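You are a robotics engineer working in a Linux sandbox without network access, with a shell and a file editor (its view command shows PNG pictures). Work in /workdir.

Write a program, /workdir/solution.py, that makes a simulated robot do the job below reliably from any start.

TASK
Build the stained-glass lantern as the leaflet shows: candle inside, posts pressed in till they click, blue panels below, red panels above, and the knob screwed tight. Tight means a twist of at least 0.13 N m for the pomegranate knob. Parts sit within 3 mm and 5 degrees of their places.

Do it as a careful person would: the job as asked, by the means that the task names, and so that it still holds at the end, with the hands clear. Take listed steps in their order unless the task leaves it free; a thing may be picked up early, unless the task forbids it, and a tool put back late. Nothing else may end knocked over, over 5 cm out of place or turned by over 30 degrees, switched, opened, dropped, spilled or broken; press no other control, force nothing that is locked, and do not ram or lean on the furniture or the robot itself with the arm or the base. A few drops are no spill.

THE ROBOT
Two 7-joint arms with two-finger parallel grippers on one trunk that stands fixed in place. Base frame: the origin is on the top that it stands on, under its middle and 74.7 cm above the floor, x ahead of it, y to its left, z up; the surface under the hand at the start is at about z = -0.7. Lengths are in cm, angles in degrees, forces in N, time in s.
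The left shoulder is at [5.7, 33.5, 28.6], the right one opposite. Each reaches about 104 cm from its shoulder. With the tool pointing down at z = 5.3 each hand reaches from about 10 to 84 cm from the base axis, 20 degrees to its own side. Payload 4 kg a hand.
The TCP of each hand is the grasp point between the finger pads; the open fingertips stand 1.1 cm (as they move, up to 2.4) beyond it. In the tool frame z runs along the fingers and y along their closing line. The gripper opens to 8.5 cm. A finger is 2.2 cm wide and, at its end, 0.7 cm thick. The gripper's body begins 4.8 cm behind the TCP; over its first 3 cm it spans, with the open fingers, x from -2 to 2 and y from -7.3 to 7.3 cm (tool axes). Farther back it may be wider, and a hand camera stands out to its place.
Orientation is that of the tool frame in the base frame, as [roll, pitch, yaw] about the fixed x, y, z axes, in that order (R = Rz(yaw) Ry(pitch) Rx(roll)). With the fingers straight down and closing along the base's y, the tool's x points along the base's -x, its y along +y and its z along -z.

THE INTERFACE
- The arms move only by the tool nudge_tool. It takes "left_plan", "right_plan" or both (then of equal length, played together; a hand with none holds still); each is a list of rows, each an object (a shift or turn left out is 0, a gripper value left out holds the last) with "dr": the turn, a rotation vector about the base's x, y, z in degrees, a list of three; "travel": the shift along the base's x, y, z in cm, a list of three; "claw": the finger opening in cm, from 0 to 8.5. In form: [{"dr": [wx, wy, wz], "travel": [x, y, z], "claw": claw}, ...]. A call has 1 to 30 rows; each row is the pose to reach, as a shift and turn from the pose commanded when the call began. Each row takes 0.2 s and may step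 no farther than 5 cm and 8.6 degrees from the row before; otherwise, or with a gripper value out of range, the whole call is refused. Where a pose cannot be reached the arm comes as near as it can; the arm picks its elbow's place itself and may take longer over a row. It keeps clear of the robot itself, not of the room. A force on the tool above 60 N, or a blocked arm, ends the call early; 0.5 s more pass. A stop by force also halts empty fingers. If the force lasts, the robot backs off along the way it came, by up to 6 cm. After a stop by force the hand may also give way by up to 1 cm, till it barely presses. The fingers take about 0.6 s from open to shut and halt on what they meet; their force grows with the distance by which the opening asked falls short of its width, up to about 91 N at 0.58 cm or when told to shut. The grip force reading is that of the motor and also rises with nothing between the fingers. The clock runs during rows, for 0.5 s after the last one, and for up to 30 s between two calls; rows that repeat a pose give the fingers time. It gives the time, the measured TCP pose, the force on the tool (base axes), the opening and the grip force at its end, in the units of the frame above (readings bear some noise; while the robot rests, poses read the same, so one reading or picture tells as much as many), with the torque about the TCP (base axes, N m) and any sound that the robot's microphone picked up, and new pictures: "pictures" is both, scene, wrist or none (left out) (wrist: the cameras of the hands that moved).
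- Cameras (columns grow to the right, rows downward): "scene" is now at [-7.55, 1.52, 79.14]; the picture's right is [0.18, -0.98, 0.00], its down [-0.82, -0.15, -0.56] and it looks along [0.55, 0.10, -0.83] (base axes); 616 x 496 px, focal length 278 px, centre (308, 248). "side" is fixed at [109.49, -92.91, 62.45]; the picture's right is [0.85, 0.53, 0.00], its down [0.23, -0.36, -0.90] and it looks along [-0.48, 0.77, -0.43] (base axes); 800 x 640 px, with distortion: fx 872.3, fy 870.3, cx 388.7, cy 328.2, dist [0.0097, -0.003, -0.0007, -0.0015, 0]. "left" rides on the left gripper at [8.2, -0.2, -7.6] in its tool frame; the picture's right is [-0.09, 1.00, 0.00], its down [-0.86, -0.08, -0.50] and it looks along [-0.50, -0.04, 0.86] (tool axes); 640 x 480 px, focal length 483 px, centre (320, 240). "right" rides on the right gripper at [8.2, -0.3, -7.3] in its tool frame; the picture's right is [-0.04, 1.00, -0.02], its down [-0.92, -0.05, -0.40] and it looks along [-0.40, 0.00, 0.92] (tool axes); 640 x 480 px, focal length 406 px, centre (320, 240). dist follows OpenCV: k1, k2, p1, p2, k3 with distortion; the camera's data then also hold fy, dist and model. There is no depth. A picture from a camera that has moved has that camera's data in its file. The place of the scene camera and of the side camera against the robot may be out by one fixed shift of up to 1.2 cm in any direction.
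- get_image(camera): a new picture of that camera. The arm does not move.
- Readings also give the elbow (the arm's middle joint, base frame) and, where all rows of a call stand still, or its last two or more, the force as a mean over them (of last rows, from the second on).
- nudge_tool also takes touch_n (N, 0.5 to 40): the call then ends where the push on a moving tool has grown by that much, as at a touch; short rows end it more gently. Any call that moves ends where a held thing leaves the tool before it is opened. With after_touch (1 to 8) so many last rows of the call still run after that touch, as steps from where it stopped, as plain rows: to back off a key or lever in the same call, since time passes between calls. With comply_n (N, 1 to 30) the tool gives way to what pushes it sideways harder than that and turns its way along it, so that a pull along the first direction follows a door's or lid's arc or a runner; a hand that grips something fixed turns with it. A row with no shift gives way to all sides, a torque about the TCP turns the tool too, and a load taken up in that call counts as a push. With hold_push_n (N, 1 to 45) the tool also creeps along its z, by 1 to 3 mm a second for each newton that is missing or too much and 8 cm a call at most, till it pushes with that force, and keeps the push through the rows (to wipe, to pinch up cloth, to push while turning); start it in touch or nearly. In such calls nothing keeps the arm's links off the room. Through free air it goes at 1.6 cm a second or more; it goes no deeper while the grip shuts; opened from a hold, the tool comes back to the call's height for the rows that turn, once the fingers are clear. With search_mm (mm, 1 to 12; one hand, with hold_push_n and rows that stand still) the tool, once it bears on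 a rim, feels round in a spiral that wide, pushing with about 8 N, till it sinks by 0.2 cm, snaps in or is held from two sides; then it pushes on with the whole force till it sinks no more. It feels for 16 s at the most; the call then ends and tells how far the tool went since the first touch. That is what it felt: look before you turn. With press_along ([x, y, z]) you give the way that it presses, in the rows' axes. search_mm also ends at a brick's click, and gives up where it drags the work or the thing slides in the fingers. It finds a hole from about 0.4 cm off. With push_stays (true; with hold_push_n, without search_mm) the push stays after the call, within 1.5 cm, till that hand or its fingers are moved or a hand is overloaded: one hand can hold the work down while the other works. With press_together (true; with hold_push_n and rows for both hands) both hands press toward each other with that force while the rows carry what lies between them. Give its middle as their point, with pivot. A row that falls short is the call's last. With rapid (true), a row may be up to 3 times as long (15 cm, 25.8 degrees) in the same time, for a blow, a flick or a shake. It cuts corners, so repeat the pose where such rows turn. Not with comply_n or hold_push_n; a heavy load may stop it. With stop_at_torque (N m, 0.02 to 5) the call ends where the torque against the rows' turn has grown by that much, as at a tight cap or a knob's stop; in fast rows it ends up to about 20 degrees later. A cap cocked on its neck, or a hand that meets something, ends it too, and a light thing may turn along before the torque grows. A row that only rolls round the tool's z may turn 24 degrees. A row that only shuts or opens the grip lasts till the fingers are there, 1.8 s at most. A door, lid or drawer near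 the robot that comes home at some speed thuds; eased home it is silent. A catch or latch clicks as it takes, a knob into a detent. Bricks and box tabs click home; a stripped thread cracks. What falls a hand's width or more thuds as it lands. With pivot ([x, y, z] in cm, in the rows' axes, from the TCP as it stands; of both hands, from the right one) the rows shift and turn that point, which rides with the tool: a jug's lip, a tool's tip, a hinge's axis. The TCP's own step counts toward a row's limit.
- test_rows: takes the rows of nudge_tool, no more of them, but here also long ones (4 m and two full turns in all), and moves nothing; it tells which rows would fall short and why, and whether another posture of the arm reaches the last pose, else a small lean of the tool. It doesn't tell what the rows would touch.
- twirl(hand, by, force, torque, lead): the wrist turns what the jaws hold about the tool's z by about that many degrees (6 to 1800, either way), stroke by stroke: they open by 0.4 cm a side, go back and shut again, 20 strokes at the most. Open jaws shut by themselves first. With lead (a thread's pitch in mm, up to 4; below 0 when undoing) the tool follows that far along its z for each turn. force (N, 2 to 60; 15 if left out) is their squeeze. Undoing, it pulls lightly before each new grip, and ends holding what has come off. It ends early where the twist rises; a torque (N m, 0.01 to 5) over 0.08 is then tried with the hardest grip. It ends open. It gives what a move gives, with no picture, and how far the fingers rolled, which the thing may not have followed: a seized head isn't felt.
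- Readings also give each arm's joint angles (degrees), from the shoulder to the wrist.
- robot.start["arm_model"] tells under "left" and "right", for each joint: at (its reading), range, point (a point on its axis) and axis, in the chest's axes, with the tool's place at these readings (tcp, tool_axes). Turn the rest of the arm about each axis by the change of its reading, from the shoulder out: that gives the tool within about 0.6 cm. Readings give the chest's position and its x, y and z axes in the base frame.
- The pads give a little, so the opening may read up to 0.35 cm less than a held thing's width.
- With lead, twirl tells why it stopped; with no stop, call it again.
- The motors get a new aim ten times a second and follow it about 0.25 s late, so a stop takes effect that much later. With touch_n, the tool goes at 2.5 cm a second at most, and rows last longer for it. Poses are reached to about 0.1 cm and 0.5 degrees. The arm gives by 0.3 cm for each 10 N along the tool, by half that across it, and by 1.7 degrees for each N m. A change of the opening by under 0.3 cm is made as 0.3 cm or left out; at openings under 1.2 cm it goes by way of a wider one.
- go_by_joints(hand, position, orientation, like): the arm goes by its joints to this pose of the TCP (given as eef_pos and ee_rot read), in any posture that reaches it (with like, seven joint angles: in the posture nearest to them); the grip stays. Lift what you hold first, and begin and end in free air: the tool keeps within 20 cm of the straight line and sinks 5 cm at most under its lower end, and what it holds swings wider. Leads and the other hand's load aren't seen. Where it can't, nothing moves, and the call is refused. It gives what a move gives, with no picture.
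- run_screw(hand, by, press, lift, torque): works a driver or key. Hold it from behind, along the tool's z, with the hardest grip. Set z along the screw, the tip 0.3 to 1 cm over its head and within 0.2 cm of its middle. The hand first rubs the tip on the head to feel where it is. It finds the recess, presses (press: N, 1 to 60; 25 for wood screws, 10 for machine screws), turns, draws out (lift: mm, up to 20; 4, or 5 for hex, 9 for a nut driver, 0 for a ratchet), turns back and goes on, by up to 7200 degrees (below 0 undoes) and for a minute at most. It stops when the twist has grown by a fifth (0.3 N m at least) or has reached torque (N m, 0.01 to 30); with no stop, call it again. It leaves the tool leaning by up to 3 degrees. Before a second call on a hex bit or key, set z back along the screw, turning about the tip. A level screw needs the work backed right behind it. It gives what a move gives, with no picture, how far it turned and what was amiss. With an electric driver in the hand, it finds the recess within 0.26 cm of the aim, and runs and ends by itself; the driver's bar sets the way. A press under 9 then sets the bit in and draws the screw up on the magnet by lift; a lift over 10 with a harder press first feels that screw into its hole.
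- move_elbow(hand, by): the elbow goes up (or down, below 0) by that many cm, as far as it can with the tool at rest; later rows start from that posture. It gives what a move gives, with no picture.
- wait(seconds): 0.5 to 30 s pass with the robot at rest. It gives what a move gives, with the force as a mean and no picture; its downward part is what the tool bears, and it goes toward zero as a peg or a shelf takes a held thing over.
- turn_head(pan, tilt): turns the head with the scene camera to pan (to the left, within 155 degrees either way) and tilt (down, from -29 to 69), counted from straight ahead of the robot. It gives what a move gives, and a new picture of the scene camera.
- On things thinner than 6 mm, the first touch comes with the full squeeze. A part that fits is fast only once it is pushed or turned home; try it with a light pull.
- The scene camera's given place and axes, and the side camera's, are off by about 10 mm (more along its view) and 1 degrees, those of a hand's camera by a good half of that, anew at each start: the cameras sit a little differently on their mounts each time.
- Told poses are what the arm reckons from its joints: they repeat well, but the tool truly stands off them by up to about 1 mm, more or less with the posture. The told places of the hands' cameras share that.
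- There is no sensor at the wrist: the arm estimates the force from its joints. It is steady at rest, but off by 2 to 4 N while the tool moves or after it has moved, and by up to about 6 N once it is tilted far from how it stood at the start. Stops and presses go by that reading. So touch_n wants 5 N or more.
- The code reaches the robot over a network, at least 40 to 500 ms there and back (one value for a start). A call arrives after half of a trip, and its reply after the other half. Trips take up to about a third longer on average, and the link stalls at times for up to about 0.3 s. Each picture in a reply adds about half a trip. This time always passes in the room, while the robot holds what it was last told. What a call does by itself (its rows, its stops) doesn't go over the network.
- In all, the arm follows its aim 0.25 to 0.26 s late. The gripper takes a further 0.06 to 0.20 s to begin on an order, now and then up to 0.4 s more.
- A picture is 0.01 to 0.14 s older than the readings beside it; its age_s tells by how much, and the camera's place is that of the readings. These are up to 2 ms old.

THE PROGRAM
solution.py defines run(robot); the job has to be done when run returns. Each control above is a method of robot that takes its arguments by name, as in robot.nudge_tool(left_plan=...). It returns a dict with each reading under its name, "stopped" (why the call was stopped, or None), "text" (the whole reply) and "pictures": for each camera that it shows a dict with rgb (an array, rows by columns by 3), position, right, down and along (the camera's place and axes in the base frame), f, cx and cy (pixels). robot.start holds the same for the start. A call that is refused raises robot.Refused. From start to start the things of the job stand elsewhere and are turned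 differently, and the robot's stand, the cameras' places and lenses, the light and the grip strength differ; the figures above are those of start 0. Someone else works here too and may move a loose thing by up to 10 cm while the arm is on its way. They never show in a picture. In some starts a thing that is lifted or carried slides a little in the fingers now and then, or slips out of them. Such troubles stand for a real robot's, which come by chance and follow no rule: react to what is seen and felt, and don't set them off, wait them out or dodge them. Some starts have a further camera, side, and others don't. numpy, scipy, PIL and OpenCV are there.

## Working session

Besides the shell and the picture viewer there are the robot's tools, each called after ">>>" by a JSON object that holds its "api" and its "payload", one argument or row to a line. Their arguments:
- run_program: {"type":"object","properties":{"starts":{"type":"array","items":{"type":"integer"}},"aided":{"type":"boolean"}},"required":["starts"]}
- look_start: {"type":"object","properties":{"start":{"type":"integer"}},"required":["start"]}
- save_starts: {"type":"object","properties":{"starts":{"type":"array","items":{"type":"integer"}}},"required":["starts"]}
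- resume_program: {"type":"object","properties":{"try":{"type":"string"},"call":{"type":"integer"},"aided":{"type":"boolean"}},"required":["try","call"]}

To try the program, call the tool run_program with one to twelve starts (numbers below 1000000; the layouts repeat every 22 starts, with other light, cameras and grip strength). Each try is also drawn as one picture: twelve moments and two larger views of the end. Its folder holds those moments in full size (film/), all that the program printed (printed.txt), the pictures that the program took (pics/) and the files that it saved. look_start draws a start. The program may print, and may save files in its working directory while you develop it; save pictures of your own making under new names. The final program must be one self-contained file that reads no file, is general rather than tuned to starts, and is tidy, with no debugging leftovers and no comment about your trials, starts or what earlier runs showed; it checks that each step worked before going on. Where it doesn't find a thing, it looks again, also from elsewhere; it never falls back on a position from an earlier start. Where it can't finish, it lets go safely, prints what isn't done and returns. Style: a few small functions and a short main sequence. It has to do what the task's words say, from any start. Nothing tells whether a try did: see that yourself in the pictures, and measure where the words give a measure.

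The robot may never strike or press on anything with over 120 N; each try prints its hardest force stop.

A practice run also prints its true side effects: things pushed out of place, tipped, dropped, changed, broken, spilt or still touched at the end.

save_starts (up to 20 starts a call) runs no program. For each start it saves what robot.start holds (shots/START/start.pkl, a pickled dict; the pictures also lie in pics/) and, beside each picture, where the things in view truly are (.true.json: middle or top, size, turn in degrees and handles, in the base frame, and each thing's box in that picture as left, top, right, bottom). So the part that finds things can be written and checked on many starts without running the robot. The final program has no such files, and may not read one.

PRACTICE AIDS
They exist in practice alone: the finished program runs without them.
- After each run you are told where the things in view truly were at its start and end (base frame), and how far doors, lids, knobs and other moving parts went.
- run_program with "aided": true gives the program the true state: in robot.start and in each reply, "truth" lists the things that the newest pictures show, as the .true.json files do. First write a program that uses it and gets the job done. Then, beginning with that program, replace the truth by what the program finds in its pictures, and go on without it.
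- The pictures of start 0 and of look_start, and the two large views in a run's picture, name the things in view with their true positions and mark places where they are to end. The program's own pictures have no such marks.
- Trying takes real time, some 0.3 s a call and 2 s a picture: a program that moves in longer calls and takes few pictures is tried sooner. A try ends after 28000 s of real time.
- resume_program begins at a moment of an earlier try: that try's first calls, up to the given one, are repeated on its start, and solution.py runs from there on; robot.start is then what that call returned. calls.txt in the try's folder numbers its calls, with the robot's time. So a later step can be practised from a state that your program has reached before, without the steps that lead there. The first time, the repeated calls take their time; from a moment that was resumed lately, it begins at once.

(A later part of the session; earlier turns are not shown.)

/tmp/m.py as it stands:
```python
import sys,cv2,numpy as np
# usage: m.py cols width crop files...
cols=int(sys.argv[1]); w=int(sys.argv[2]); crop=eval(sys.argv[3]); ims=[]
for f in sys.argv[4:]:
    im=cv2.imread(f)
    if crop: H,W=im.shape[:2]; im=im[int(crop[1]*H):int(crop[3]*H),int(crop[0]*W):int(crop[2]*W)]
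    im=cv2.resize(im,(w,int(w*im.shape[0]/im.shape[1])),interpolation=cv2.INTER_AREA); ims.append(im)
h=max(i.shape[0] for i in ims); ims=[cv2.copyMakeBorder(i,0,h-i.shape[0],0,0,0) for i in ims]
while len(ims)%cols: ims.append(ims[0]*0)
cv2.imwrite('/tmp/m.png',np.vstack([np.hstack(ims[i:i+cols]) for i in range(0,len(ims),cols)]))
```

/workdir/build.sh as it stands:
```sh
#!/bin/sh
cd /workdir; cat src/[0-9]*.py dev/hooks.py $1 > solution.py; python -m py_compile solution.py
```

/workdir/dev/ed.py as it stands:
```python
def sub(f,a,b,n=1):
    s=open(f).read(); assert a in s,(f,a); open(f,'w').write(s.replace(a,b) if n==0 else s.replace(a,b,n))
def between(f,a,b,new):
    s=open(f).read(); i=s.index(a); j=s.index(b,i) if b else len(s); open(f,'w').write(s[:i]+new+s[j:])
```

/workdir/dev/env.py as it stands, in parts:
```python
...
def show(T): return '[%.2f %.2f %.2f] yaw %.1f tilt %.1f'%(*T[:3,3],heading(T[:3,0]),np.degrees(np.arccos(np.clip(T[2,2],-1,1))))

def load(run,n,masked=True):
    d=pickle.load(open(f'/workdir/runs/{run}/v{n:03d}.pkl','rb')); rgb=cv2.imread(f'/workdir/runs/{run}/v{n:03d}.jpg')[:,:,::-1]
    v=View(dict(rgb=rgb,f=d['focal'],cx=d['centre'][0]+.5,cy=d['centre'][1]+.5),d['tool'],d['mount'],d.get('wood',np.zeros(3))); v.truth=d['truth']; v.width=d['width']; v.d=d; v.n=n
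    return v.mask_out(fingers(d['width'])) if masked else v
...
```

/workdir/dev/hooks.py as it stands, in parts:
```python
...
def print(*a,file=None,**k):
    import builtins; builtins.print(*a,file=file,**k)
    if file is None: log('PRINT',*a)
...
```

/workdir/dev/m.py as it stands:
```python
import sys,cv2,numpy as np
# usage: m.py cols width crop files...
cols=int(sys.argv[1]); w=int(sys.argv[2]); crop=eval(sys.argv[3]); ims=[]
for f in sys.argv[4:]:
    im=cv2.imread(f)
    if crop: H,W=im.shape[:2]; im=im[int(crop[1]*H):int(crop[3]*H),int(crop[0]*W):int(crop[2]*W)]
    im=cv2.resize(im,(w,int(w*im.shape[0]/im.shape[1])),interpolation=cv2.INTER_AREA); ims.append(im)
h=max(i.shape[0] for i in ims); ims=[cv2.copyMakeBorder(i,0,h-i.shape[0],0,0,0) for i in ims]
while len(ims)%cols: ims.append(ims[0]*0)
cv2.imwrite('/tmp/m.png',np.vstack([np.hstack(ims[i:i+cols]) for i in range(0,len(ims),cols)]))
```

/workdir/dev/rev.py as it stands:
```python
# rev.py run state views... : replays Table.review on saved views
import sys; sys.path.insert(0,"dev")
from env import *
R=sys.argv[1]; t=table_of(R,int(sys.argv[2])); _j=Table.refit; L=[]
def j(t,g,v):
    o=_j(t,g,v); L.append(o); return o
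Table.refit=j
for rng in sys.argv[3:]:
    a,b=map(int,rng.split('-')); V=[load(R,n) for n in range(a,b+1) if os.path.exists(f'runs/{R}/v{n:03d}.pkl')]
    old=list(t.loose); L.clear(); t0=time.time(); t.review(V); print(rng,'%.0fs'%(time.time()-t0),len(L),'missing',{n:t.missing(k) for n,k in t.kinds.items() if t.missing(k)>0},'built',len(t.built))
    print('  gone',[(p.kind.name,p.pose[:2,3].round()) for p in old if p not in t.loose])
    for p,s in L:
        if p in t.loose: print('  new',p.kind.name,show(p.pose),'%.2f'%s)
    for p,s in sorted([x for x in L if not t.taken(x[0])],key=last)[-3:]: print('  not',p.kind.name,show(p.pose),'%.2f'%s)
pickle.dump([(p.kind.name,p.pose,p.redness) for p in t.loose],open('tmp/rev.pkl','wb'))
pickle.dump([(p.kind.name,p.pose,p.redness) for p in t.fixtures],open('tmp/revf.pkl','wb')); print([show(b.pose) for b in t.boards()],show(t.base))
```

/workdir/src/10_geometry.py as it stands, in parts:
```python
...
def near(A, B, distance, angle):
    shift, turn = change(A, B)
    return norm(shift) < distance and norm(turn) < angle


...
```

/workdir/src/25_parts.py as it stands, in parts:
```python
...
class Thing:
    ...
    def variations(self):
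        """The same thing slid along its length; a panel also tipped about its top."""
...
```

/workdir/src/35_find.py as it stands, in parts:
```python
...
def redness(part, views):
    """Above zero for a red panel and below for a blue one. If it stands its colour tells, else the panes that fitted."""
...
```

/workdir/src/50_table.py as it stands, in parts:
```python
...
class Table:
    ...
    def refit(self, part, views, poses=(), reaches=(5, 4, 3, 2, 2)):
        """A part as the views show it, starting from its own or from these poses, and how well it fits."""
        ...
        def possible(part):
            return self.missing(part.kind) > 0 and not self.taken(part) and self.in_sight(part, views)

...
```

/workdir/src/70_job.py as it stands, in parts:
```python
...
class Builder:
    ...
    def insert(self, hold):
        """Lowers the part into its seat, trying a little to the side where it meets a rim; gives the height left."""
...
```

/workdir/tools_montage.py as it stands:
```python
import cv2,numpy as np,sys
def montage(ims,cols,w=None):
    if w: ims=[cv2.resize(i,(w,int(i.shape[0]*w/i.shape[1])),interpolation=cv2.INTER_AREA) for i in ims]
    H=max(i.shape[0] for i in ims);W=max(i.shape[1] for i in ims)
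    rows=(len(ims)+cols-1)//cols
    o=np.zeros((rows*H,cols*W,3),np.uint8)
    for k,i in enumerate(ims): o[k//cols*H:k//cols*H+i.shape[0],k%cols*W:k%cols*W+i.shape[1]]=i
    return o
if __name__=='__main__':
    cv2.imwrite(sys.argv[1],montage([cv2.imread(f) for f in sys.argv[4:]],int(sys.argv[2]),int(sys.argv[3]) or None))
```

```bash
cd /workdir && export OMP_NUM_THREADS=1 OPENBLAS_NUM_THREADS=1 && python - <<'E'
import sys; sys.path.insert(0,'dev')
from ed import *
between('src/50_table.py','        for enough in standards:','    def sort_panels','''        fits = []
        for enough in standards:
            fits = sorted(fits + [self.refit(guess, views) for guess in filter(possible, guesses)], key=last, reverse=True)
            unsure = []
            for part, score in fits:
                if score > enough and possible(part):
                    part.redness = redness(part, views)
                    self.loose.append(part)
                elif len(unsure) < 8 and not any(near(part.pose, other.pose, 1.5, 360) for other in unsure) and possible(part):
                    unsure.append(part)
            guesses = [guess for part in unsure for guess in part.variations()]

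''')
E
python dev/rev.py 018_start24 282 296-331; ls runs; ls runs/016_start24 | head -5
```

```text
296-331 114s 724 missing {} built 9
  gone [('red panel', array([ 46., -29.])), ('rail', array([ 40., -33.])), ('rail', array([ 40., -38.])), ('blue panel', array([ 47., -18.])), ('red panel', array([ 53., -18.])), ('red panel', array([ 59., -18.])), ('red panel', array([ 64., -18.]))]
  new blue panel [49.78 -17.41 2.17] yaw 87.8 tilt 89.5 0.66
  new red panel [49.99 -28.92 2.05] yaw 88.0 tilt 108.0 0.58
  new rail [40.84 -32.85 1.37] yaw 118.0 tilt 0.0 0.62
  new rail [40.88 -37.88 1.37] yaw 103.6 tilt 0.0 0.59
  new red panel [59.15 -18.30 2.18] yaw 91.2 tilt 81.9 0.58
  new red panel [53.33 -17.72 4.10] yaw 88.0 tilt 0.0 0.60
  new red panel [65.32 -18.00 2.19] yaw 87.3 tilt 92.7 0.62
  not red panel [50.04 -28.90 2.44] yaw 87.6 tilt 116.6 0.48
  not red panel [50.02 -28.92 2.49] yaw 87.9 tilt 117.5 0.48
  not frame [55.81 24.81 0.80] yaw 16.4 tilt 0.0 0.83
['[48.00 30.09 0.08] yaw 12.6 tilt 0.0', '[52.23 -24.58 0.08] yaw -2.0 tilt 0.0'] [53.31 2.12 0.08] yaw 17.4 tilt 0.0
003_start0
004_start0
005_start0
006_start0
007_start0
008_start1
008_start14
009_start23
009_start24
009_start27
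009_start28
009_start30
009_start32
009_start35
009_start36
009_start38
009_start39
009_start41
009_start43
010_start24
011_start24
011_start32
012_start32
012_start36
013_start35
013_start36
014_start36
015_start36
016_start23
016_start24
016_start30
016_start41
017_start23
018_start24
019_start36
calls.txt
film
film.png
log.txt
o072_inspect.jpg
```

```bash
cd /workdir && ./build.sh && cp -r src tmp/src_020 && echo ok
```

```text
ok
```

>>> {"api": "run_program", "payload": {
  "starts": [23,30],
  "aided": true
}}

```text
start 23: the program ran to its end; ended at 3054 s after 1247 calls; force stops 0; side effects: lantern knob was dropped, not set down; picture: runs/020_start23/film.png
truly, at the start (base frame, cm): lantern base middle [49.7, -15.7, 0.9], turned -64.0 degrees; lantern candle middle [46.0, 4.5, 2.8], turned 28.0 degrees; blue lattice panel middle [61.5, -49.8, 3.7], turned -98.0 degrees; red lattice panel middle [59.4, -36.2, 3.7], turned 87.0 degrees; cross rail middle [34.5, -58.5, 0.1], turned 97.0 degrees; blue lattice panel middle [51.4, -49.0, 3.7], turned 97.0 degrees; red lattice panel middle [49.8, -36.2, 3.7], turned 85.0 degrees; cross rail middle [37.8, -34.5, 0.8], turned 90.0 degrees; blue lattice panel middle [53.9, -36.0, 3.7], turned -93.0 degrees; red lattice panel middle [62.1, -37.4, 3.7], turned -101.0 degrees; cross rail middle [40.6, -53.6, 0.8], turned -30.0 degrees; blue lattice panel middle [56.9, -48.7, 3.7], turned 87.0 degrees; red lattice panel middle [46.0, -48.8, 3.7], turned -89.0 degrees; cross rail middle [43.9, -34.7, 0.8], turned -130.0 degrees; top frame middle [63.1, 8.0, 0.9], turned -96.0 degrees; lantern roof middle [66.2, 19.9, 3.4], turned 93.0 degrees
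truly, at the end (base frame, cm): lantern base middle [49.9, -18.0, 0.9], turned -56.0 degrees; lantern candle middle [49.9, -18.0, 3.4], turned -30.0 degrees; blue lattice panel middle [54.1, -15.2, 5.8], turned 124.0 degrees; red lattice panel middle [52.7, -22.1, 13.8], turned 34.0 degrees; cross rail middle [47.1, -13.8, 9.8], turned -146.0 degrees; blue lattice panel middle [45.7, -20.8, 5.8], turned -56.0 degrees; red lattice panel middle [47.1, -13.8, 13.8], turned 34.0 degrees; cross rail middle [45.7, -20.9, 9.8], turned 124.0 degrees; blue lattice panel middle [52.7, -22.1, 5.8], turned -146.0 degrees; red lattice panel middle [45.7, -20.8, 13.8], turned -56.0 degrees; cross rail middle [52.7, -22.1, 9.8], turned 34.0 degrees; blue lattice panel middle [47.0, -13.8, 5.8], turned -146.0 degrees; red lattice panel middle [54.1, -15.2, 13.8], turned 124.0 degrees; cross rail middle [54.1, -15.2, 9.8], turned -56.0 degrees; top frame middle [68.0, 15.9, 0.9], turned 78.0 degrees; lantern roof middle [53.9, 16.2, 2.7], turned -26.0 degrees
Looking again: the lantern is not where it was
Looking again: the lantern is not where it was
Looking again: the lantern is not where it was
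Looking again: the lantern is not where it was
Looking again: the knob did not come tight
Looking again: no knob is found where a hand can take it
Looking again: no knob is found where a hand can take it
Looking again: no knob is found where a hand can take it
Looking again: no knob is found where a hand can take it
Looking again: no knob is found where a hand can take it
Looking again: no knob is found where a hand can take it
Not done: knob
calls 1247 wall 3850

start 30: the program ran to its end; ended at 2763 s after 1211 calls; force stops 0; side effects: none; picture: runs/020_start30/film.png
truly, at the start (base frame, cm): lantern base middle [53.7, 5.6, 0.7], turned -96.0 degrees; lantern candle middle [30.5, 24.9, 1.8], turned 151.0 degrees; blue lattice panel middle [47.2, -26.9, 3.4], turned 94.0 degrees; red lattice panel middle [57.1, -13.1, 3.4], turned -86.0 degrees; cross rail middle [16.9, -20.8, -0.1], turned 55.0 degrees; blue lattice panel middle [63.4, -25.8, 3.4], turned -86.0 degrees; red lattice panel middle [49.6, -15.0, 3.4], turned -97.0 degrees; cross rail middle [41.5, -32.6, 0.6], turned -174.0 degrees; blue lattice panel middle [52.6, -26.6, 3.4], turned 94.0 degrees; red lattice panel middle [44.2, -13.7, 3.4], turned -74.0 degrees; cross rail middle [16.8, -30.1, -0.1], turned 13.0 degrees; blue lattice panel middle [56.0, -26.0, 3.4], turned 87.0 degrees; red lattice panel middle [60.5, -14.4, 3.4], turned 107.0 degrees; cross rail middle [36.2, -10.0, 0.6], turned 52.0 degrees; top frame middle [57.0, 29.6, 0.7], turned 37.0 degrees; lantern roof middle [51.0, 47.0, 3.2], turned -6.0 degrees
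truly, at the end (base frame, cm): lantern base middle [45.2, 10.9, 0.7], turned -124.0 degrees; lantern candle middle [45.2, 10.9, 3.1], turned 113.0 degrees; blue lattice panel middle [49.4, 8.1, 5.6], turned 56.0 degrees; red lattice panel middle [42.4, 6.8, 13.5], turned 146.0 degrees; cross rail middle [41.1, 13.7, 9.5], turned 56.0 degrees; blue lattice panel middle [48.0, 15.1, 5.6], turned 146.0 degrees; red lattice panel middle [48.0, 15.1, 13.5], turned 146.0 degrees; cross rail middle [48.0, 15.1, 9.5], turned 146.0 degrees; blue lattice panel middle [42.4, 6.8, 5.6], turned -34.0 degrees; red lattice panel middle [41.1, 13.7, 13.5], turned -124.0 degrees; cross rail middle [42.4, 6.8, 9.5], turned -34.0 degrees; blue lattice panel middle [41.1, 13.8, 5.6], turned 56.0 degrees; red lattice panel middle [49.4, 8.2, 13.5], turned 57.0 degrees; cross rail middle [49.4, 8.0, 9.5], turned 56.0 degrees; top frame middle [45.2, 10.9, 17.6], turned -34.0 degrees; lantern roof middle [39.6, -16.6, 3.3], turned -115.0 degrees
Looking again: a part slipped from the right hand
Looking again: the hand missed the blue panel
Looking again: the blue panel is not where it was
Looking again: the knob did not come tight
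Looking again: the left arm could not get to [48. 15. 20.]
Not done: knob
calls 1211 wall 3855
```

View /workdir/runs/020_start23/film.png

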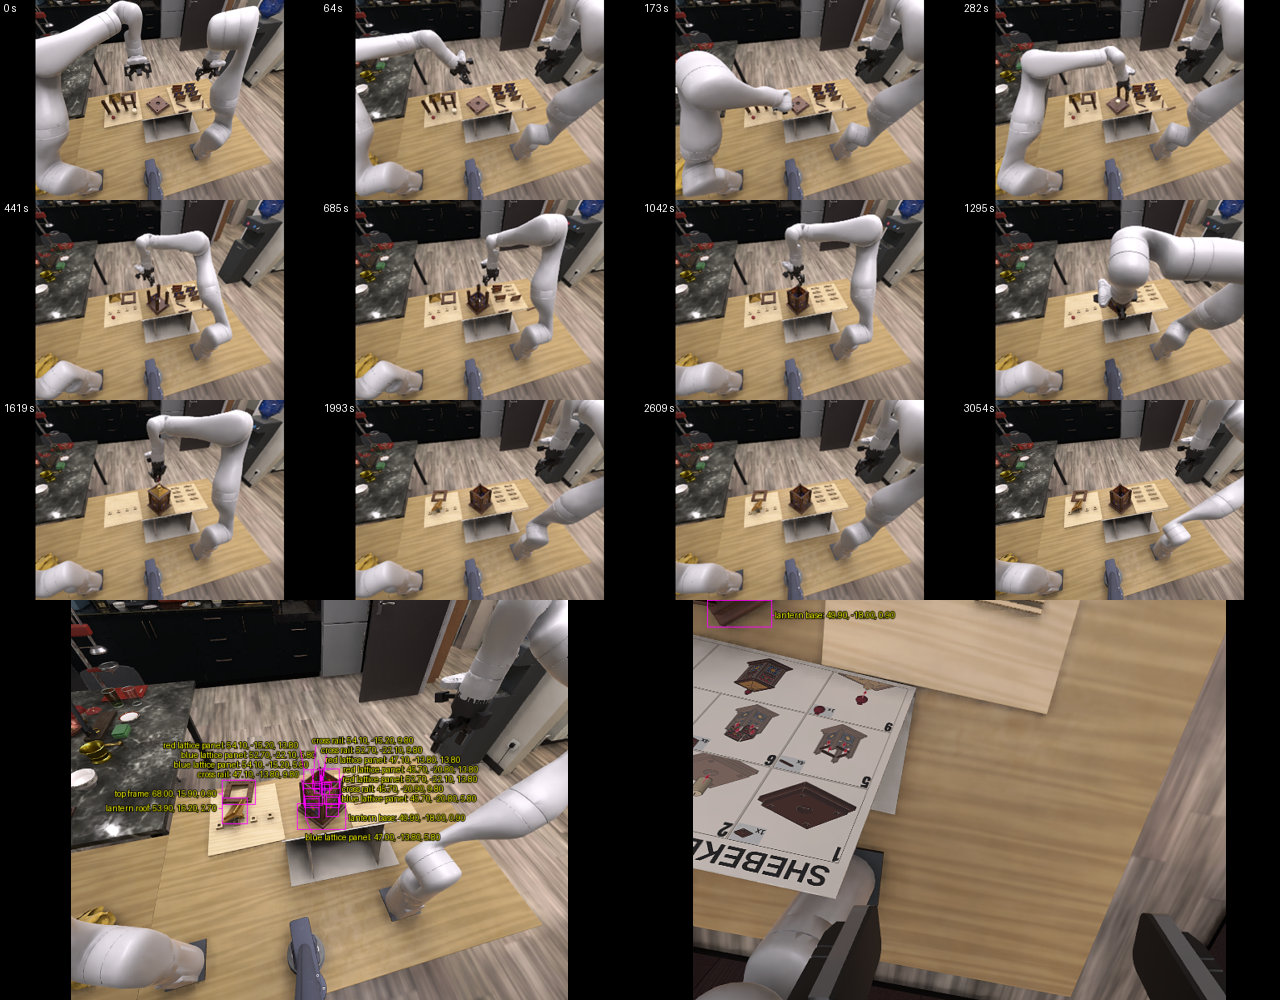

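```bash
cd /workdir && grep -E "plan|PRINT|TROUBLE|review|stock|TORQUE" runs/020_start23/log.txt | cut -c1-260 | sed 's/review \[[0-9, ]*\]/review/' | head -70
```

```text
 72  194 stock 21 5 base [49.70 -15.70 -0.50] y26.2 t0.0 size 1.030
 76  221   plan left candle SEAT grasp [0.88 0.00 4.99] y180.0 t30.0 open 5.5 from [45.97 4.51 0.24] y-177.3 t0.0 to [49.70 -15.70 0.81] y116.2 t0.0
 98  269   plan left post SEAT grasp [0.64 0.00 15.75] y180.0 t20.0 open 3.9 from [50.90 10.55 0.24] y179.2 t0.0 to [56.48 -17.96 1.10] y116.3 t0.0
120  323   plan left post SEAT grasp [0.64 0.00 15.75] y180.0 t20.0 open 3.9 from [50.99 24.20 0.24] y179.4 t0.0 to [47.35 -22.43 1.10] y116.3 t0.0
141  372   plan left post SEAT grasp [0.31 0.00 15.67] y180.0 t0.0 open 3.9 from [50.96 17.39 0.24] y179.9 t0.0 to [51.98 -8.84 1.10] y116.2 t0.0
163  425   plan left post SEAT grasp [0.00 0.00 15.67] y180.0 t0.0 open 3.9 from [50.83 3.78 0.24] y179.6 t0.0 to [42.84 -13.32 1.10] y116.0 t0.0
185  474   plan right blue panel SEAT grasp [0.00 0.00 4.54] y180.0 t0.0 open 2.5 from [61.49 -49.91 3.64] y82.3 t0.0 to [54.18 -13.42 5.78] y-63.8 t0.0
208  533   plan right blue panel SEAT grasp [0.00 0.00 4.54] y180.0 t0.0 open 2.5 from [53.92 -36.01 3.64] y-92.8 t0.0 to [52.02 -20.24 5.78] y-153.8 t0.0
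230  588   plan right blue panel SEAT grasp [0.00 0.00 4.54] y180.0 t0.0 open 2.5 from [56.88 -48.79 3.64] y87.4 t0.0 to [47.50 -11.16 5.78] y-153.7 t0.0
252  650   plan right blue panel SEAT grasp [0.00 0.00 4.54] y180.0 t0.0 open 2.5 from [51.39 -49.09 3.64] y97.0 t0.0 to [45.20 -17.97 5.78] y-63.8 t0.0
275  713   plan right rail SEAT grasp [0.00 0.00 2.03] y180.0 t0.0 open 2.0 from [43.89 -34.82 0.82] y-130.4 t0.0 to [54.34 -13.46 9.77] y-63.8 t0.0
297  767   plan right rail SEAT grasp [0.82 0.00 2.03] y180.0 t0.0 open 3.2 from [40.51 -53.59 0.82] y149.9 t0.0 to [52.00 -20.26 9.77] y-153.8 t0.0
318  823   plan right rail SEAT HANDOVER grasp [-3.21 2.10 0.00] y-170.0 t90.0 open 3.2 from [34.42 -58.61 0.17] y96.8 t86.7 to [47.51 -11.16 9.77] y-153.7 t0.0
355  928   plan right rail SEAT HANDOVER grasp [-3.21 2.10 0.00] y-170.0 t90.0 open 1.6 from [37.76 -34.49 1.07] y89.9 t80.0 to [45.10 -17.92 9.77] y116.2 t0.0
392 1034   plan right red panel SEAT grasp [0.00 0.00 4.03] y180.0 t0.0 open 2.5 from [45.95 -48.85 3.64] y90.6 t0.0 to [54.22 -13.37 13.75] y-63.8 t0.0
414 1094   plan right red panel SEAT grasp [0.00 0.00 4.03] y180.0 t0.0 open 1.3 from [59.39 -36.29 3.64] y-92.6 t0.0 to [52.00 -20.23 13.75] y-153.8 t0.0
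435 1153   plan right red panel SEAT grasp [0.00 0.00 4.03] y180.0 t0.0 open 2.5 from [49.80 -36.19 3.64] y-94.7 t0.0 to [47.50 -11.16 13.75] y-153.7 t0.0
457 1216   plan right red panel SEAT grasp [0.00 0.00 4.03] y180.0 t0.0 open 2.5 from [62.14 -37.48 3.64] y-101.1 t0.0 to [45.22 -17.96 13.75] y-63.8 t0.0
480 1277   plan left frame SEAT grasp [0.32 5.10 2.65] y180.0 t10.0 open 4.4 from [63.05 7.99 0.24] y173.6 t0.0 to [49.75 -15.71 17.20] y116.2 t0.0
501 1326   plan left roof SEAT grasp [0.63 0.00 6.25] y180.0 t20.0 open 4.3 from [66.10 19.88 0.44] y-176.8 t0.6 to [49.64 -15.66 17.82] y116.1 t0.0
524 1391   plan right knob SEAT grasp [0.00 0.00 2.65] y180.0 t0.0 open 4.7 from [45.54 21.35 0.24] y-168.4 t0.0 to [49.70 -15.70 22.76] y-153.7 t0.0
533 1422   TROUBLE in sight the lantern is not where it was
537 1445   TROUBLE in carry_out the lantern is not where it was
537 1445   TROUBLE in advance the lantern is not where it was
537 1445 PRINT Looking again: the lantern is not where it was
577 1565   review missing {} base [49.70 -15.70 -0.50] y26.3 t0.0 []
584 1603   plan right knob SEAT grasp [0.00 0.00 2.65] y180.0 t0.0 open 4.7 from [45.54 21.39 0.24] y-168.4 t0.0 to [49.70 -15.70 22.76] y-153.7 t0.0
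593 1631   TROUBLE in sight the lantern is not where it was
597 1652   TROUBLE in carry_out the lantern is not where it was
597 1652   TROUBLE in advance the lantern is not where it was
597 1652 PRINT Looking again: the lantern is not where it was
637 1761   review missing {} base [49.70 -15.70 -0.50] y26.3 t0.0 []
641 1790   plan right knob SEAT grasp [0.00 0.00 2.65] y180.0 t0.0 open 4.7 from [45.51 21.39 0.24] y-168.0 t0.0 to [49.70 -15.70 22.76] y-153.7 t0.0
650 1818   TROUBLE in sight the lantern is not where it was
654 1840   TROUBLE in carry_out the lantern is not where it was
654 1840   TROUBLE in advance the lantern is not where it was
654 1840 PRINT Looking again: the lantern is not where it was
693 1965   review missing {} base [49.70 -15.70 -0.50] y26.3 t0.0 []
697 1995   plan right knob SEAT grasp [0.00 0.00 2.65] y180.0 t0.0 open 4.7 from [45.60 21.39 0.24] y-167.6 t0.0 to [49.70 -15.70 22.76] y-153.7 t0.0
706 2025   TROUBLE in sight the lantern is not where it was
710 2048   TROUBLE in carry_out the lantern is not where it was
710 2048   TROUBLE in advance the lantern is not where it was
710 2048 PRINT Looking again: the lantern is not where it was
749 2165   review missing {} base [49.94 -18.05 -0.50] y33.5 t0.0 []
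753 2195   plan right knob SEAT grasp [0.00 0.00 2.65] y180.0 t0.0 open 4.7 from [45.61 21.46 0.24] y-168.4 t0.0 to [49.94 -18.05 22.76] y-146.5 t0.0
769 2258   TORQUE 0.00
774 2272   TORQUE 0.01
779 2280   TORQUE 0.01
784 2293   TORQUE 0.01
789 2308   TORQUE -0.01
794 2323   TORQUE -0.01
799 2339   TORQUE 0.01
804 2353   TORQUE 0.01
809 2362   TORQUE -0.02
814 2378   TORQUE 0.02
819 2392   TORQUE 0.01
824 2403   TORQUE 0.01
826 2406   TROUBLE in carry_out the knob did not come tight
826 2406   TROUBLE in advance the knob did not come tight
826 2406 PRINT Looking again: the knob did not come tight
866 2515   review missing {'knob': 1} base [49.93 -18.07 -0.50] y33.6 t0.0 
893 2622   review missing {'knob': 1} base [49.87 -18.02 -0.50] y33.9 t0.0 
893 2623   TROUBLE in advance no knob is found where a hand can take it
893 2623 PRINT Looking again: no knob is found where a hand can take it
934 2758   review missing {'knob': 1} base [49.91 -18.09 -0.50] y33.5 t0.0 
962 2871   review missing {'knob': 1} base [49.84 -18.04 -0.50] y33.8 t0.0 
962 2871   TROUBLE in advance no knob is found where a hand can take it
962 2871 PRINT Looking again: no knob is found where a hand can take it
1007 3009   review missing {'knob': 1} base [49.93 -18.05 -0.50] y33.6 t0.0 
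1035 3115   review missing {'knob': 1} base [49.87 -18.03 -0.50] y33.9 t0.0 
```

```bash
cd /workdir && awk '$1>=480 && $1<=537' runs/020_start23/log.txt | cut -c1-230; echo; awk '$1>=697 && $1<=769' runs/020_start23/log.txt | cut -c1-330 | sed 's/review \[[0-9, ]*\]/review/'
```

```text
480 1276   fit inspect 0.81 d[0.01 0.   0.05] r[ 0.  -0.5 -0. ] [0.81 0.81 0.81]
480 1277   plan left frame SEAT grasp [0.32 5.10 2.65] y180.0 t10.0 open 4.4 from [63.05 7.99 0.24] y173.6 t0.0 to [49.75 -15.71 17.20] y116.2 t0.0
482 1282     l  {'touch_n': 7} [62.15, 2.93, 2.88] F [0.6, 0.5, 2.1] w 4.44 0.2 
483 1284     l  {} [62.19, 2.92, 2.92] F [0.6, 0.9, 2.0] w 2.45 84.5 
487 1294      true in hand [-0.08  0.01  0.05] tilt 0
489 1297      true in hand [-0.12 -0.06  0.02] tilt 0
489 1298   fit sight 0.54 d[0.02 0.   0.01] r[-0.  0.  0.] [0.54 0.5  0.48]
489 1298   fit sight 0.58 d[-0.08  0.09  0.  ] r[-0.   0.  -0.1] [0.58 0.58 0.51]
491 1306     l  {'touch_n': 6} [45.0, -17.63, 19.96] F [0.8, 0.6, 1.1] w 2.45 84.9 stopped in row 13: touch
491 1306    left [ 0.08 -0.01  0.07] of 1.6
492 1309     l  {} [44.96, -17.6, 19.93] F [0.4, -0.5, 1.3] w 4.39 0.1 
497 1317   fit check_seat 0.78 d[-0.03 -0.04  0.09] r[-0.1  0.2  0.1] 
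497 1317 ADVANCE roof [42 42 -5 52  0 77 18] [-42   2 -11  87   0  90  41]
501 1325   fit inspect 0.66 d[-0.02  0.    0.03] r[ 0.2 -0.9  0.1] [0.66 0.66 0.66]
501 1326   plan left roof SEAT grasp [0.63 0.00 6.25] y180.0 t20.0 open 4.3 from [66.10 19.88 0.44] y-176.8 t0.6 to [49.64 -15.66 17.82] y116.1 t0.0
503 1331     l  {'touch_n': 7} [65.4, 19.93, 6.64] F [0.5, 1.1, 3.2] w 4.32 0.0 
504 1333     l  {} [65.4, 19.93, 6.65] F [0.3, 0.9, 3.2] w 2.33 84.2 
508 1344      true in hand [-0.09 -0.02 -0.14] tilt 0
510 1346      true in hand [-0.11  0.04 -0.17] tilt 1
510 1347   fit sight 0.62 d[0.06 0.   0.04] r[-0.  0. -0.] [0.5  0.43 0.2 ]
510 1347   fit sight 0.68 d[ 0.03 -0.05  0.  ] r[-0.   0.   0.1] [0.68 0.68 0.68]
512 1357     l  {'touch_n': 6} [49.39, -15.07, 24.21] F [1.2, 0.3, 1.1] w 2.33 84.4 stopped in row 12: touch
512 1357    left [0.   0.   0.16] of 1.4
513 1367     l  {'touch_n': 15} [49.4, -15.07, 24.18] F [1.4, 1.3, 2.0] w 2.33 84.7 stopped in row 10: touch
514 1370     l  {} [49.41, -15.08, 24.18] F [1.7, 0.5, 1.4] w 4.37 0.0 
519 1378   fit check_seat 0.70 d[-0.02  0.03  0.12] r[ 0.2 -0.   0.2] 
519 1378 ADVANCE knob [ 32  34 -10  61  -3  67  25] [-42   2 -11  87   0  90  41]
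524 1391   fit inspect 0.63 d[ 0.07 -0.02  0.  ] r[ 0.   0.  -0.3] [0.63 0.62 0.62]
524 1391   plan right knob SEAT grasp [0.00 0.00 2.65] y180.0 t0.0 open 4.7 from [45.54 21.35 0.24] y-168.4 t0.0 to [49.70 -15.70 22.76] y-153.7 t0.0
526 1396     r  {'touch_n': 7} [45.5, 21.44, 2.91] F [1.5, -0.3, 1.1] w 4.73 0.1 
527 1398     r  {} [45.51, 21.45, 2.96] F [2.1, 0.0, 1.1] w 2.76 85.1 
533 1422   TROUBLE in sight the lantern is not where it was
533 1422   fit sight 0.64 d[0.01 0.   0.01] r[-0.  0.  0.] [0.54 0.51 0.16]
533 1422   fit sight 0.32 d[-0.22 -0.49  0.  ] r[ 0. -0.  2.] [0.27 0.25 0.22]
535 1442     r  {'touch_n': 6} [45.52, 21.38, 2.95] F [0.3, 1.4, 1.9] w 2.76 84.8 stopped in row 16: touch
535 1442    left [-0.    0.03 -0.02] of 2.0
536 1444     r  {} [45.52, 21.39, 2.94] F [0.6, 1.7, 0.8] w 4.8 0.1 
537 1445   TROUBLE in carry_out the lantern is not where it was
537 1445   TROUBLE in advance the lantern is not where it was
537 1445 PRINT Looking again: the lantern is not where it was

697 1994   fit inspect 0.61 d[0.01 0.01 0.  ] r[-0.  -0.  -0.1] [0.61 0.61 0.61]
697 1995   plan right knob SEAT grasp [0.00 0.00 2.65] y180.0 t0.0 open 4.7 from [45.60 21.39 0.24] y-167.6 t0.0 to [49.70 -15.70 22.76] y-153.7 t0.0
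699 2000     r  {'touch_n': 7} [45.63, 21.35, 2.82] F [0.0, 0.6, 0.7] w 4.8 0.0 
700 2001     r  {} [45.64, 21.36, 2.85] F [0.1, 0.6, 0.7] w 2.71 84.7 
706 2025   TROUBLE in sight the lantern is not where it was
706 2025   fit sight 0.64 d[0.01 0.   0.01] r[-0. -0. -0.] [0.55 0.5  0.17]
706 2025   fit sight 0.23 d[-0.36  0.1   0.  ] r[-0.  -0.  -2.9] [0.21 0.19 0.18]
708 2045     r  {'touch_n': 6} [45.63, 21.48, 2.86] F [0.5, -0.6, 1.3] w 2.71 84.6 stopped in row 16: touch
708 2045    left [0.   0.08 0.  ] of 2.0
709 2047     r  {} [45.63, 21.48, 2.85] F [0.6, -0.3, 0.8] w 4.8 0.0 
710 2048   TROUBLE in carry_out the lantern is not where it was
710 2048   TROUBLE in advance the lantern is not where it was
710 2048 PRINT Looking again: the lantern is not where it was
711 2058     r  {} [45.03, -24.69, 22.98] F [-1.3, 2.3, 2.2] w 8.47 0.1 heard: thud
749 2165   review missing {} base [49.94 -18.05 -0.50] y33.5 t0.0 []
749 2165 ADVANCE knob [-13   1  19  88   0  91  42] [ 34  -9 -39 106  16  78 -75]
753 2195   fit inspect 0.63 d[ 0.05 -0.02 -0.  ] r[-0.  -0.  -0.9] [0.63 0.63 0.62]
753 2195   plan right knob SEAT grasp [0.00 0.00 2.65] y180.0 t0.0 open 4.7 from [45.61 21.46 0.24] y-168.4 t0.0 to [49.94 -18.05 22.76] y-146.5 t0.0
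755 2200     r  {'touch_n': 7} [45.63, 21.45, 2.95] F [1.5, -0.9, -0.7] w 4.8 0.0 
756 2202     r  {} [45.64, 21.45, 2.96] F [1.4, -0.7, 0.2] w 2.76 85.0 
762 2219   fit sight 0.61 d[0.   0.   0.02] r[-0. -0. -0.] [0.42 0.38 0.21]
762 2219   fit sight 0.46 d[ 0.   -0.01  0.  ] r[-0.  -0.   0.1] [0.35 0.35 0.31]
764 2227     r  {'touch_n': 6} [49.98, -18.03, 24.64] F [0.8, 0.0, 1.7] w 2.76 85.0 
764 2227    left [ 0.01  0.02 -0.86] of 2.0
765 2251     r twirl {'hand': 'right', 'by': 360, 'force': 15, 'lead': 1.25, 'torque': 0.15} [49.88, -17.97, 24.26] F [1.1, -0.7, -1.2] w 0.0 67.4 heard: thud / fingers rolled: 170.0 / strokes: 2 / stopped: the grip shut on nothing
767 2254     r  {} [49.97, -18.08, 25.56] F [2.0, -1.8, 0.3] w 0.0 67.7 
768 2257     r  {'stop_at_torque': 0.26, 'hold_push_n': 10} [49.98, -18.05, 22.43] F [0.9, 0.6, 0.3] w 0.0 67.7 stopped in row 9: the torque grew by the amount asked; the commanded pose is now the measured one
769 2258     r  {} [49.98, -18.05, 22.41] F [0.8, 0.5, 0.3] w 4.01 0.1 
769 2258   TORQUE 0.00
```

```bash
cd /workdir && ls runs/020_start23/o5[1-3]* && python dev/m.py 2 800 None runs/020_start23/o5{18,20}* runs/020_start23/o53*sight*
```

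```text
runs/020_start23/o510_sight.jpg
runs/020_start23/o517_check_seat.jpg
runs/020_start23/o519_check_seat.jpg
runs/020_start23/o522_inspect.jpg
runs/020_start23/o524_inspect.jpg
runs/020_start23/o531_sight.jpg
runs/020_start23/o533_sight.jpg[ WARN:0@0.010] global loadsave.cpp:275 findDecoder imread_('runs/020_start23/o518*'): can't open/read file: check file path/integrity
Traceback (most recent call last):
  File "/workdir/dev/m.py", line 7, in <module>
    im=cv2.resize(im,(w,int(w*im.shape[0]/im.shape[1])),interpolation=cv2.INTER_AREA); ims.append(im)
                              ^^^^^^^^
AttributeError: 'NoneType' object has no attribute 'shape'
```

```bash
cd /workdir && python dev/m.py 2 700 None runs/020_start23/o519* runs/020_start23/o53*sight* runs/020_start23/o762_sight.jpg; sed -n '709,714p' runs/020_start23/calls.txt | cut -c1-400; grep ADVANCE runs/020_start23/log.txt | sed -n '20,28p'
```

```text
709 1635.2 s nudge_tool
710 1637.1 s nudge_tool
711 1644.1 s nudge_tool
712 1644.4 s get_image
713 1648.7 s nudge_tool
714 1648.9 s get_image
497 1317 ADVANCE roof [42 42 -5 52  0 77 18] [-42   2 -11  87   0  90  41]
519 1378 ADVANCE knob [ 32  34 -10  61  -3  67  25] [-42   2 -11  87   0  90  41]
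577 1565 ADVANCE knob [-13   1  19  88   0  91  42] [ 18 -12 -50 105  13  77 -70]
637 1761 ADVANCE knob [-13   1  19  88   0  91  42] [ 32   2 -42  98  24  78 -79]
693 1965 ADVANCE knob [-13   1  19  88   0  91  42] [ 49   7 -24  93  25  78 -78]
749 2165 ADVANCE knob [-13   1  19  88   0  91  42] [ 34  -9 -39 106  16  78 -75]
893 2622 ADVANCE knob [ 46   9 -33  91  34  83 -86] [10  1 42 89 -1 91 43]
962 2871 ADVANCE knob [ 33   4 -48  96  32  83 -88] [ 84  -1 118  89   1  91  43]
1035 3115 ADVANCE knob [ 11 -12 -59 103  18  79 -76] [-4  1 28 89  0 90 42]
```

View /tmp/m.png

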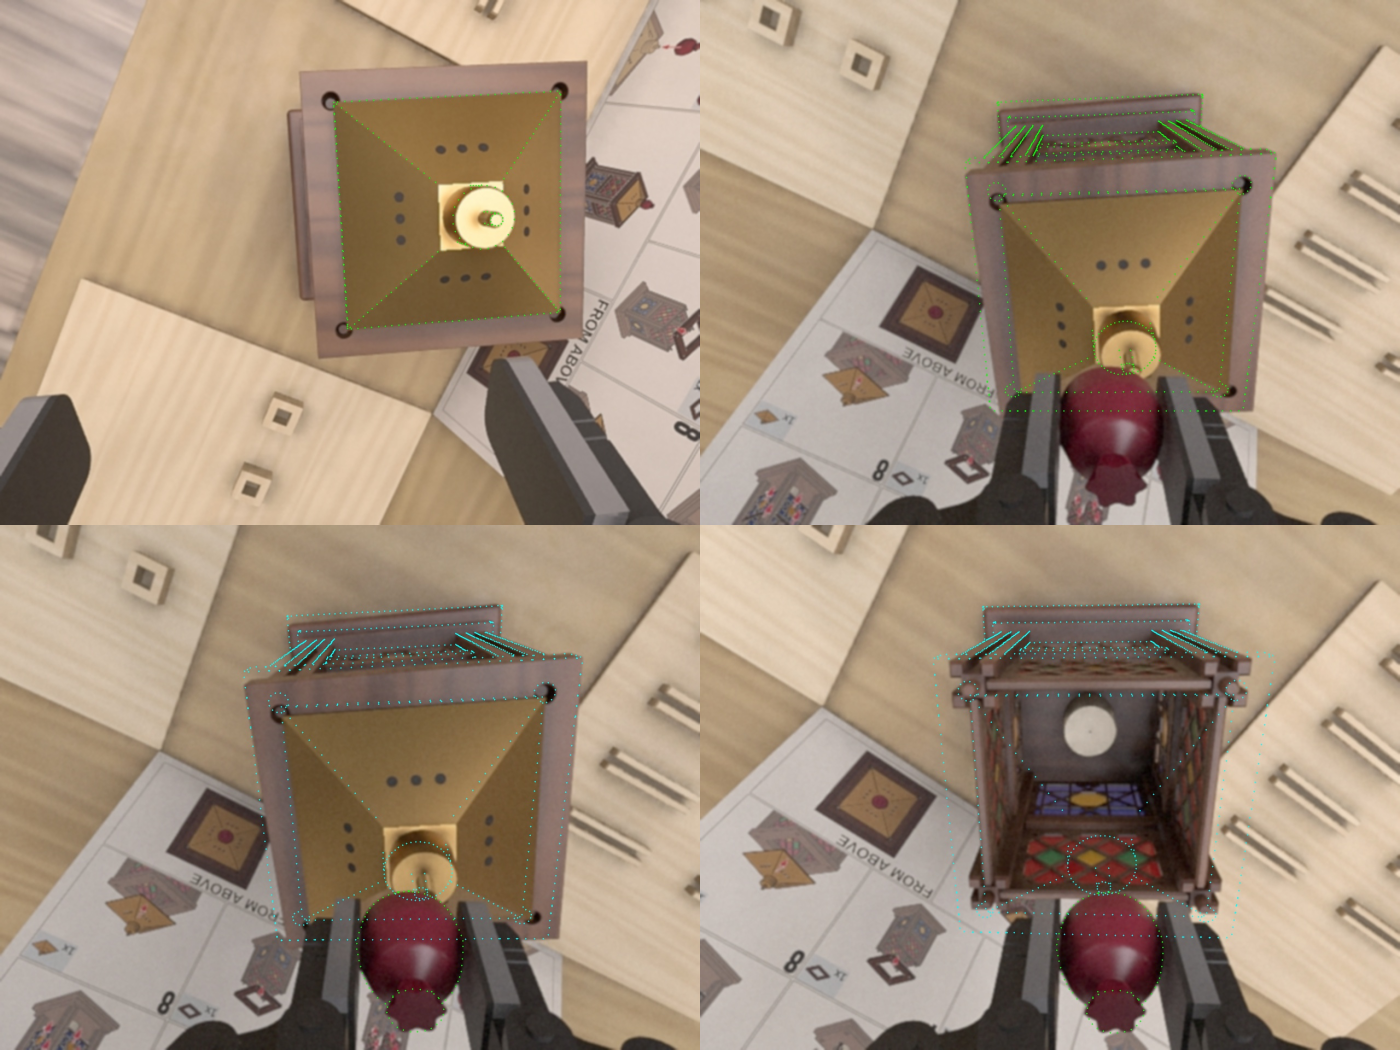

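```bash
cd /workdir && cat > tmp/b.py <<'E'
import sys; sys.path.insert(0,'dev')
from env import *
R='020_start23'
for n in (519,531,533,540,591,593,704,706,712,714,716):
    if not os.path.exists(f'runs/{R}/v{n}.pkl'): continue
    v=load(R,n); print(n,show(v.tool),[(x['name'][-5:],x['centre'],x['tilt'],x.get('yaw')) for x in v.truth if any(k in x['name'] for k in('base','frame','roof'))])
E
python tmp/b.py; ls runs/020_start23/film; sed -n '528,534p' runs/020_start23/calls.txt
```

```text
519 [54.39 -9.52 31.56] yaw -63.8 tilt 160.1 [(' base', [49.7, -15.6, 0.9], 0, -64.0), ('frame', [49.7, -15.7, 17.9], 0, -154.0), (' roof', [49.7, -15.7, 20.9], 0, 27.0)]
531 [50.34 -14.85 29.85] yaw 26.5 tilt 179.9 [(' base', [49.6, -16.5, 0.9], 0, -59.0), ('frame', [49.6, -16.5, 17.9], 0, -149.0), (' roof', [49.6, -16.5, 20.9], 0, 30.0)]
533 [49.69 -15.63 28.43] yaw 26.0 tilt 179.9 [(' base', [49.6, -16.5, 0.9], 0, -59.0), ('frame', [49.6, -16.5, 17.9], 0, -149.0), (' roof', [49.6, -16.5, 20.9], 0, 30.0)]
591 [50.35 -14.91 29.89] yaw 26.4 tilt 179.8 [(' base', [49.4, -16.6, 0.9], 0, -59.0), ('frame', [49.5, -16.6, 17.9], 0, -150.0), (' roof', [49.5, -16.5, 20.9], 0, 30.0)]
593 [49.71 -15.70 28.33] yaw 26.4 tilt 179.6 [(' base', [49.4, -16.6, 0.9], 0, -59.0), ('frame', [49.5, -16.6, 17.9], 0, -150.0), (' roof', [49.5, -16.5, 20.9], 0, 30.0)]
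704 [50.38 -14.86 29.75] yaw 26.5 tilt 179.7 [(' base', [49.0, -16.7, 0.9], 0, -60.0), ('frame', [49.0, -16.6, 17.9], 0, -150.0), (' roof', [49.0, -16.5, 20.9], 0, 30.0)]
706 [49.73 -15.65 28.29] yaw 26.0 tilt 179.6 [(' base', [49.0, -16.7, 0.9], 0, -60.0), ('frame', [49.0, -16.6, 17.9], 0, -150.0), (' roof', [49.0, -16.5, 20.9], 0, 30.0)]
712 [45.02 -24.69 23.06] yaw -6.6 tilt 154.0 [(' base', [49.9, -18.0, 0.9], 0, -56.0), ('frame', [68.0, 15.9, 0.9], 0, 78.0), (' roof', [53.9, 16.2, 2.7], 137, -26.0)]
714 [55.16 -24.32 23.09] yaw 53.3 tilt 153.9 [(' base', [49.9, -18.0, 0.9], 0, -56.0), ('frame', [68.0, 15.9, 0.9], 0, 78.0), (' roof', [53.9, 16.2, 2.7], 137, -26.0)]
716 [51.78 -13.22 24.98] yaw 2.7 tilt 166.9 [(' base', [49.9, -18.0, 0.9], 0, -56.0), ('frame', [68.0, 15.9, 0.9], 0, 78.0), (' roof', [53.9, 16.2, 2.7], 137, -26.0)]
00_0s.png
01_64s.png
02_173s.png
03_282s.png
04_441s.png
05_685s.png
06_1042s.png
07_1295s.png
08_1619s.png
09_1993s.png
10_2609s.png
11_3054s.png
528 1160.8 s nudge_tool
529 1167.5 s nudge_tool
530 1168.8 s nudge_tool
531 1169.0 s get_image
532 1170.5 s nudge_tool
533 1170.7 s get_image
534 1178.3 s nudge_tool
```

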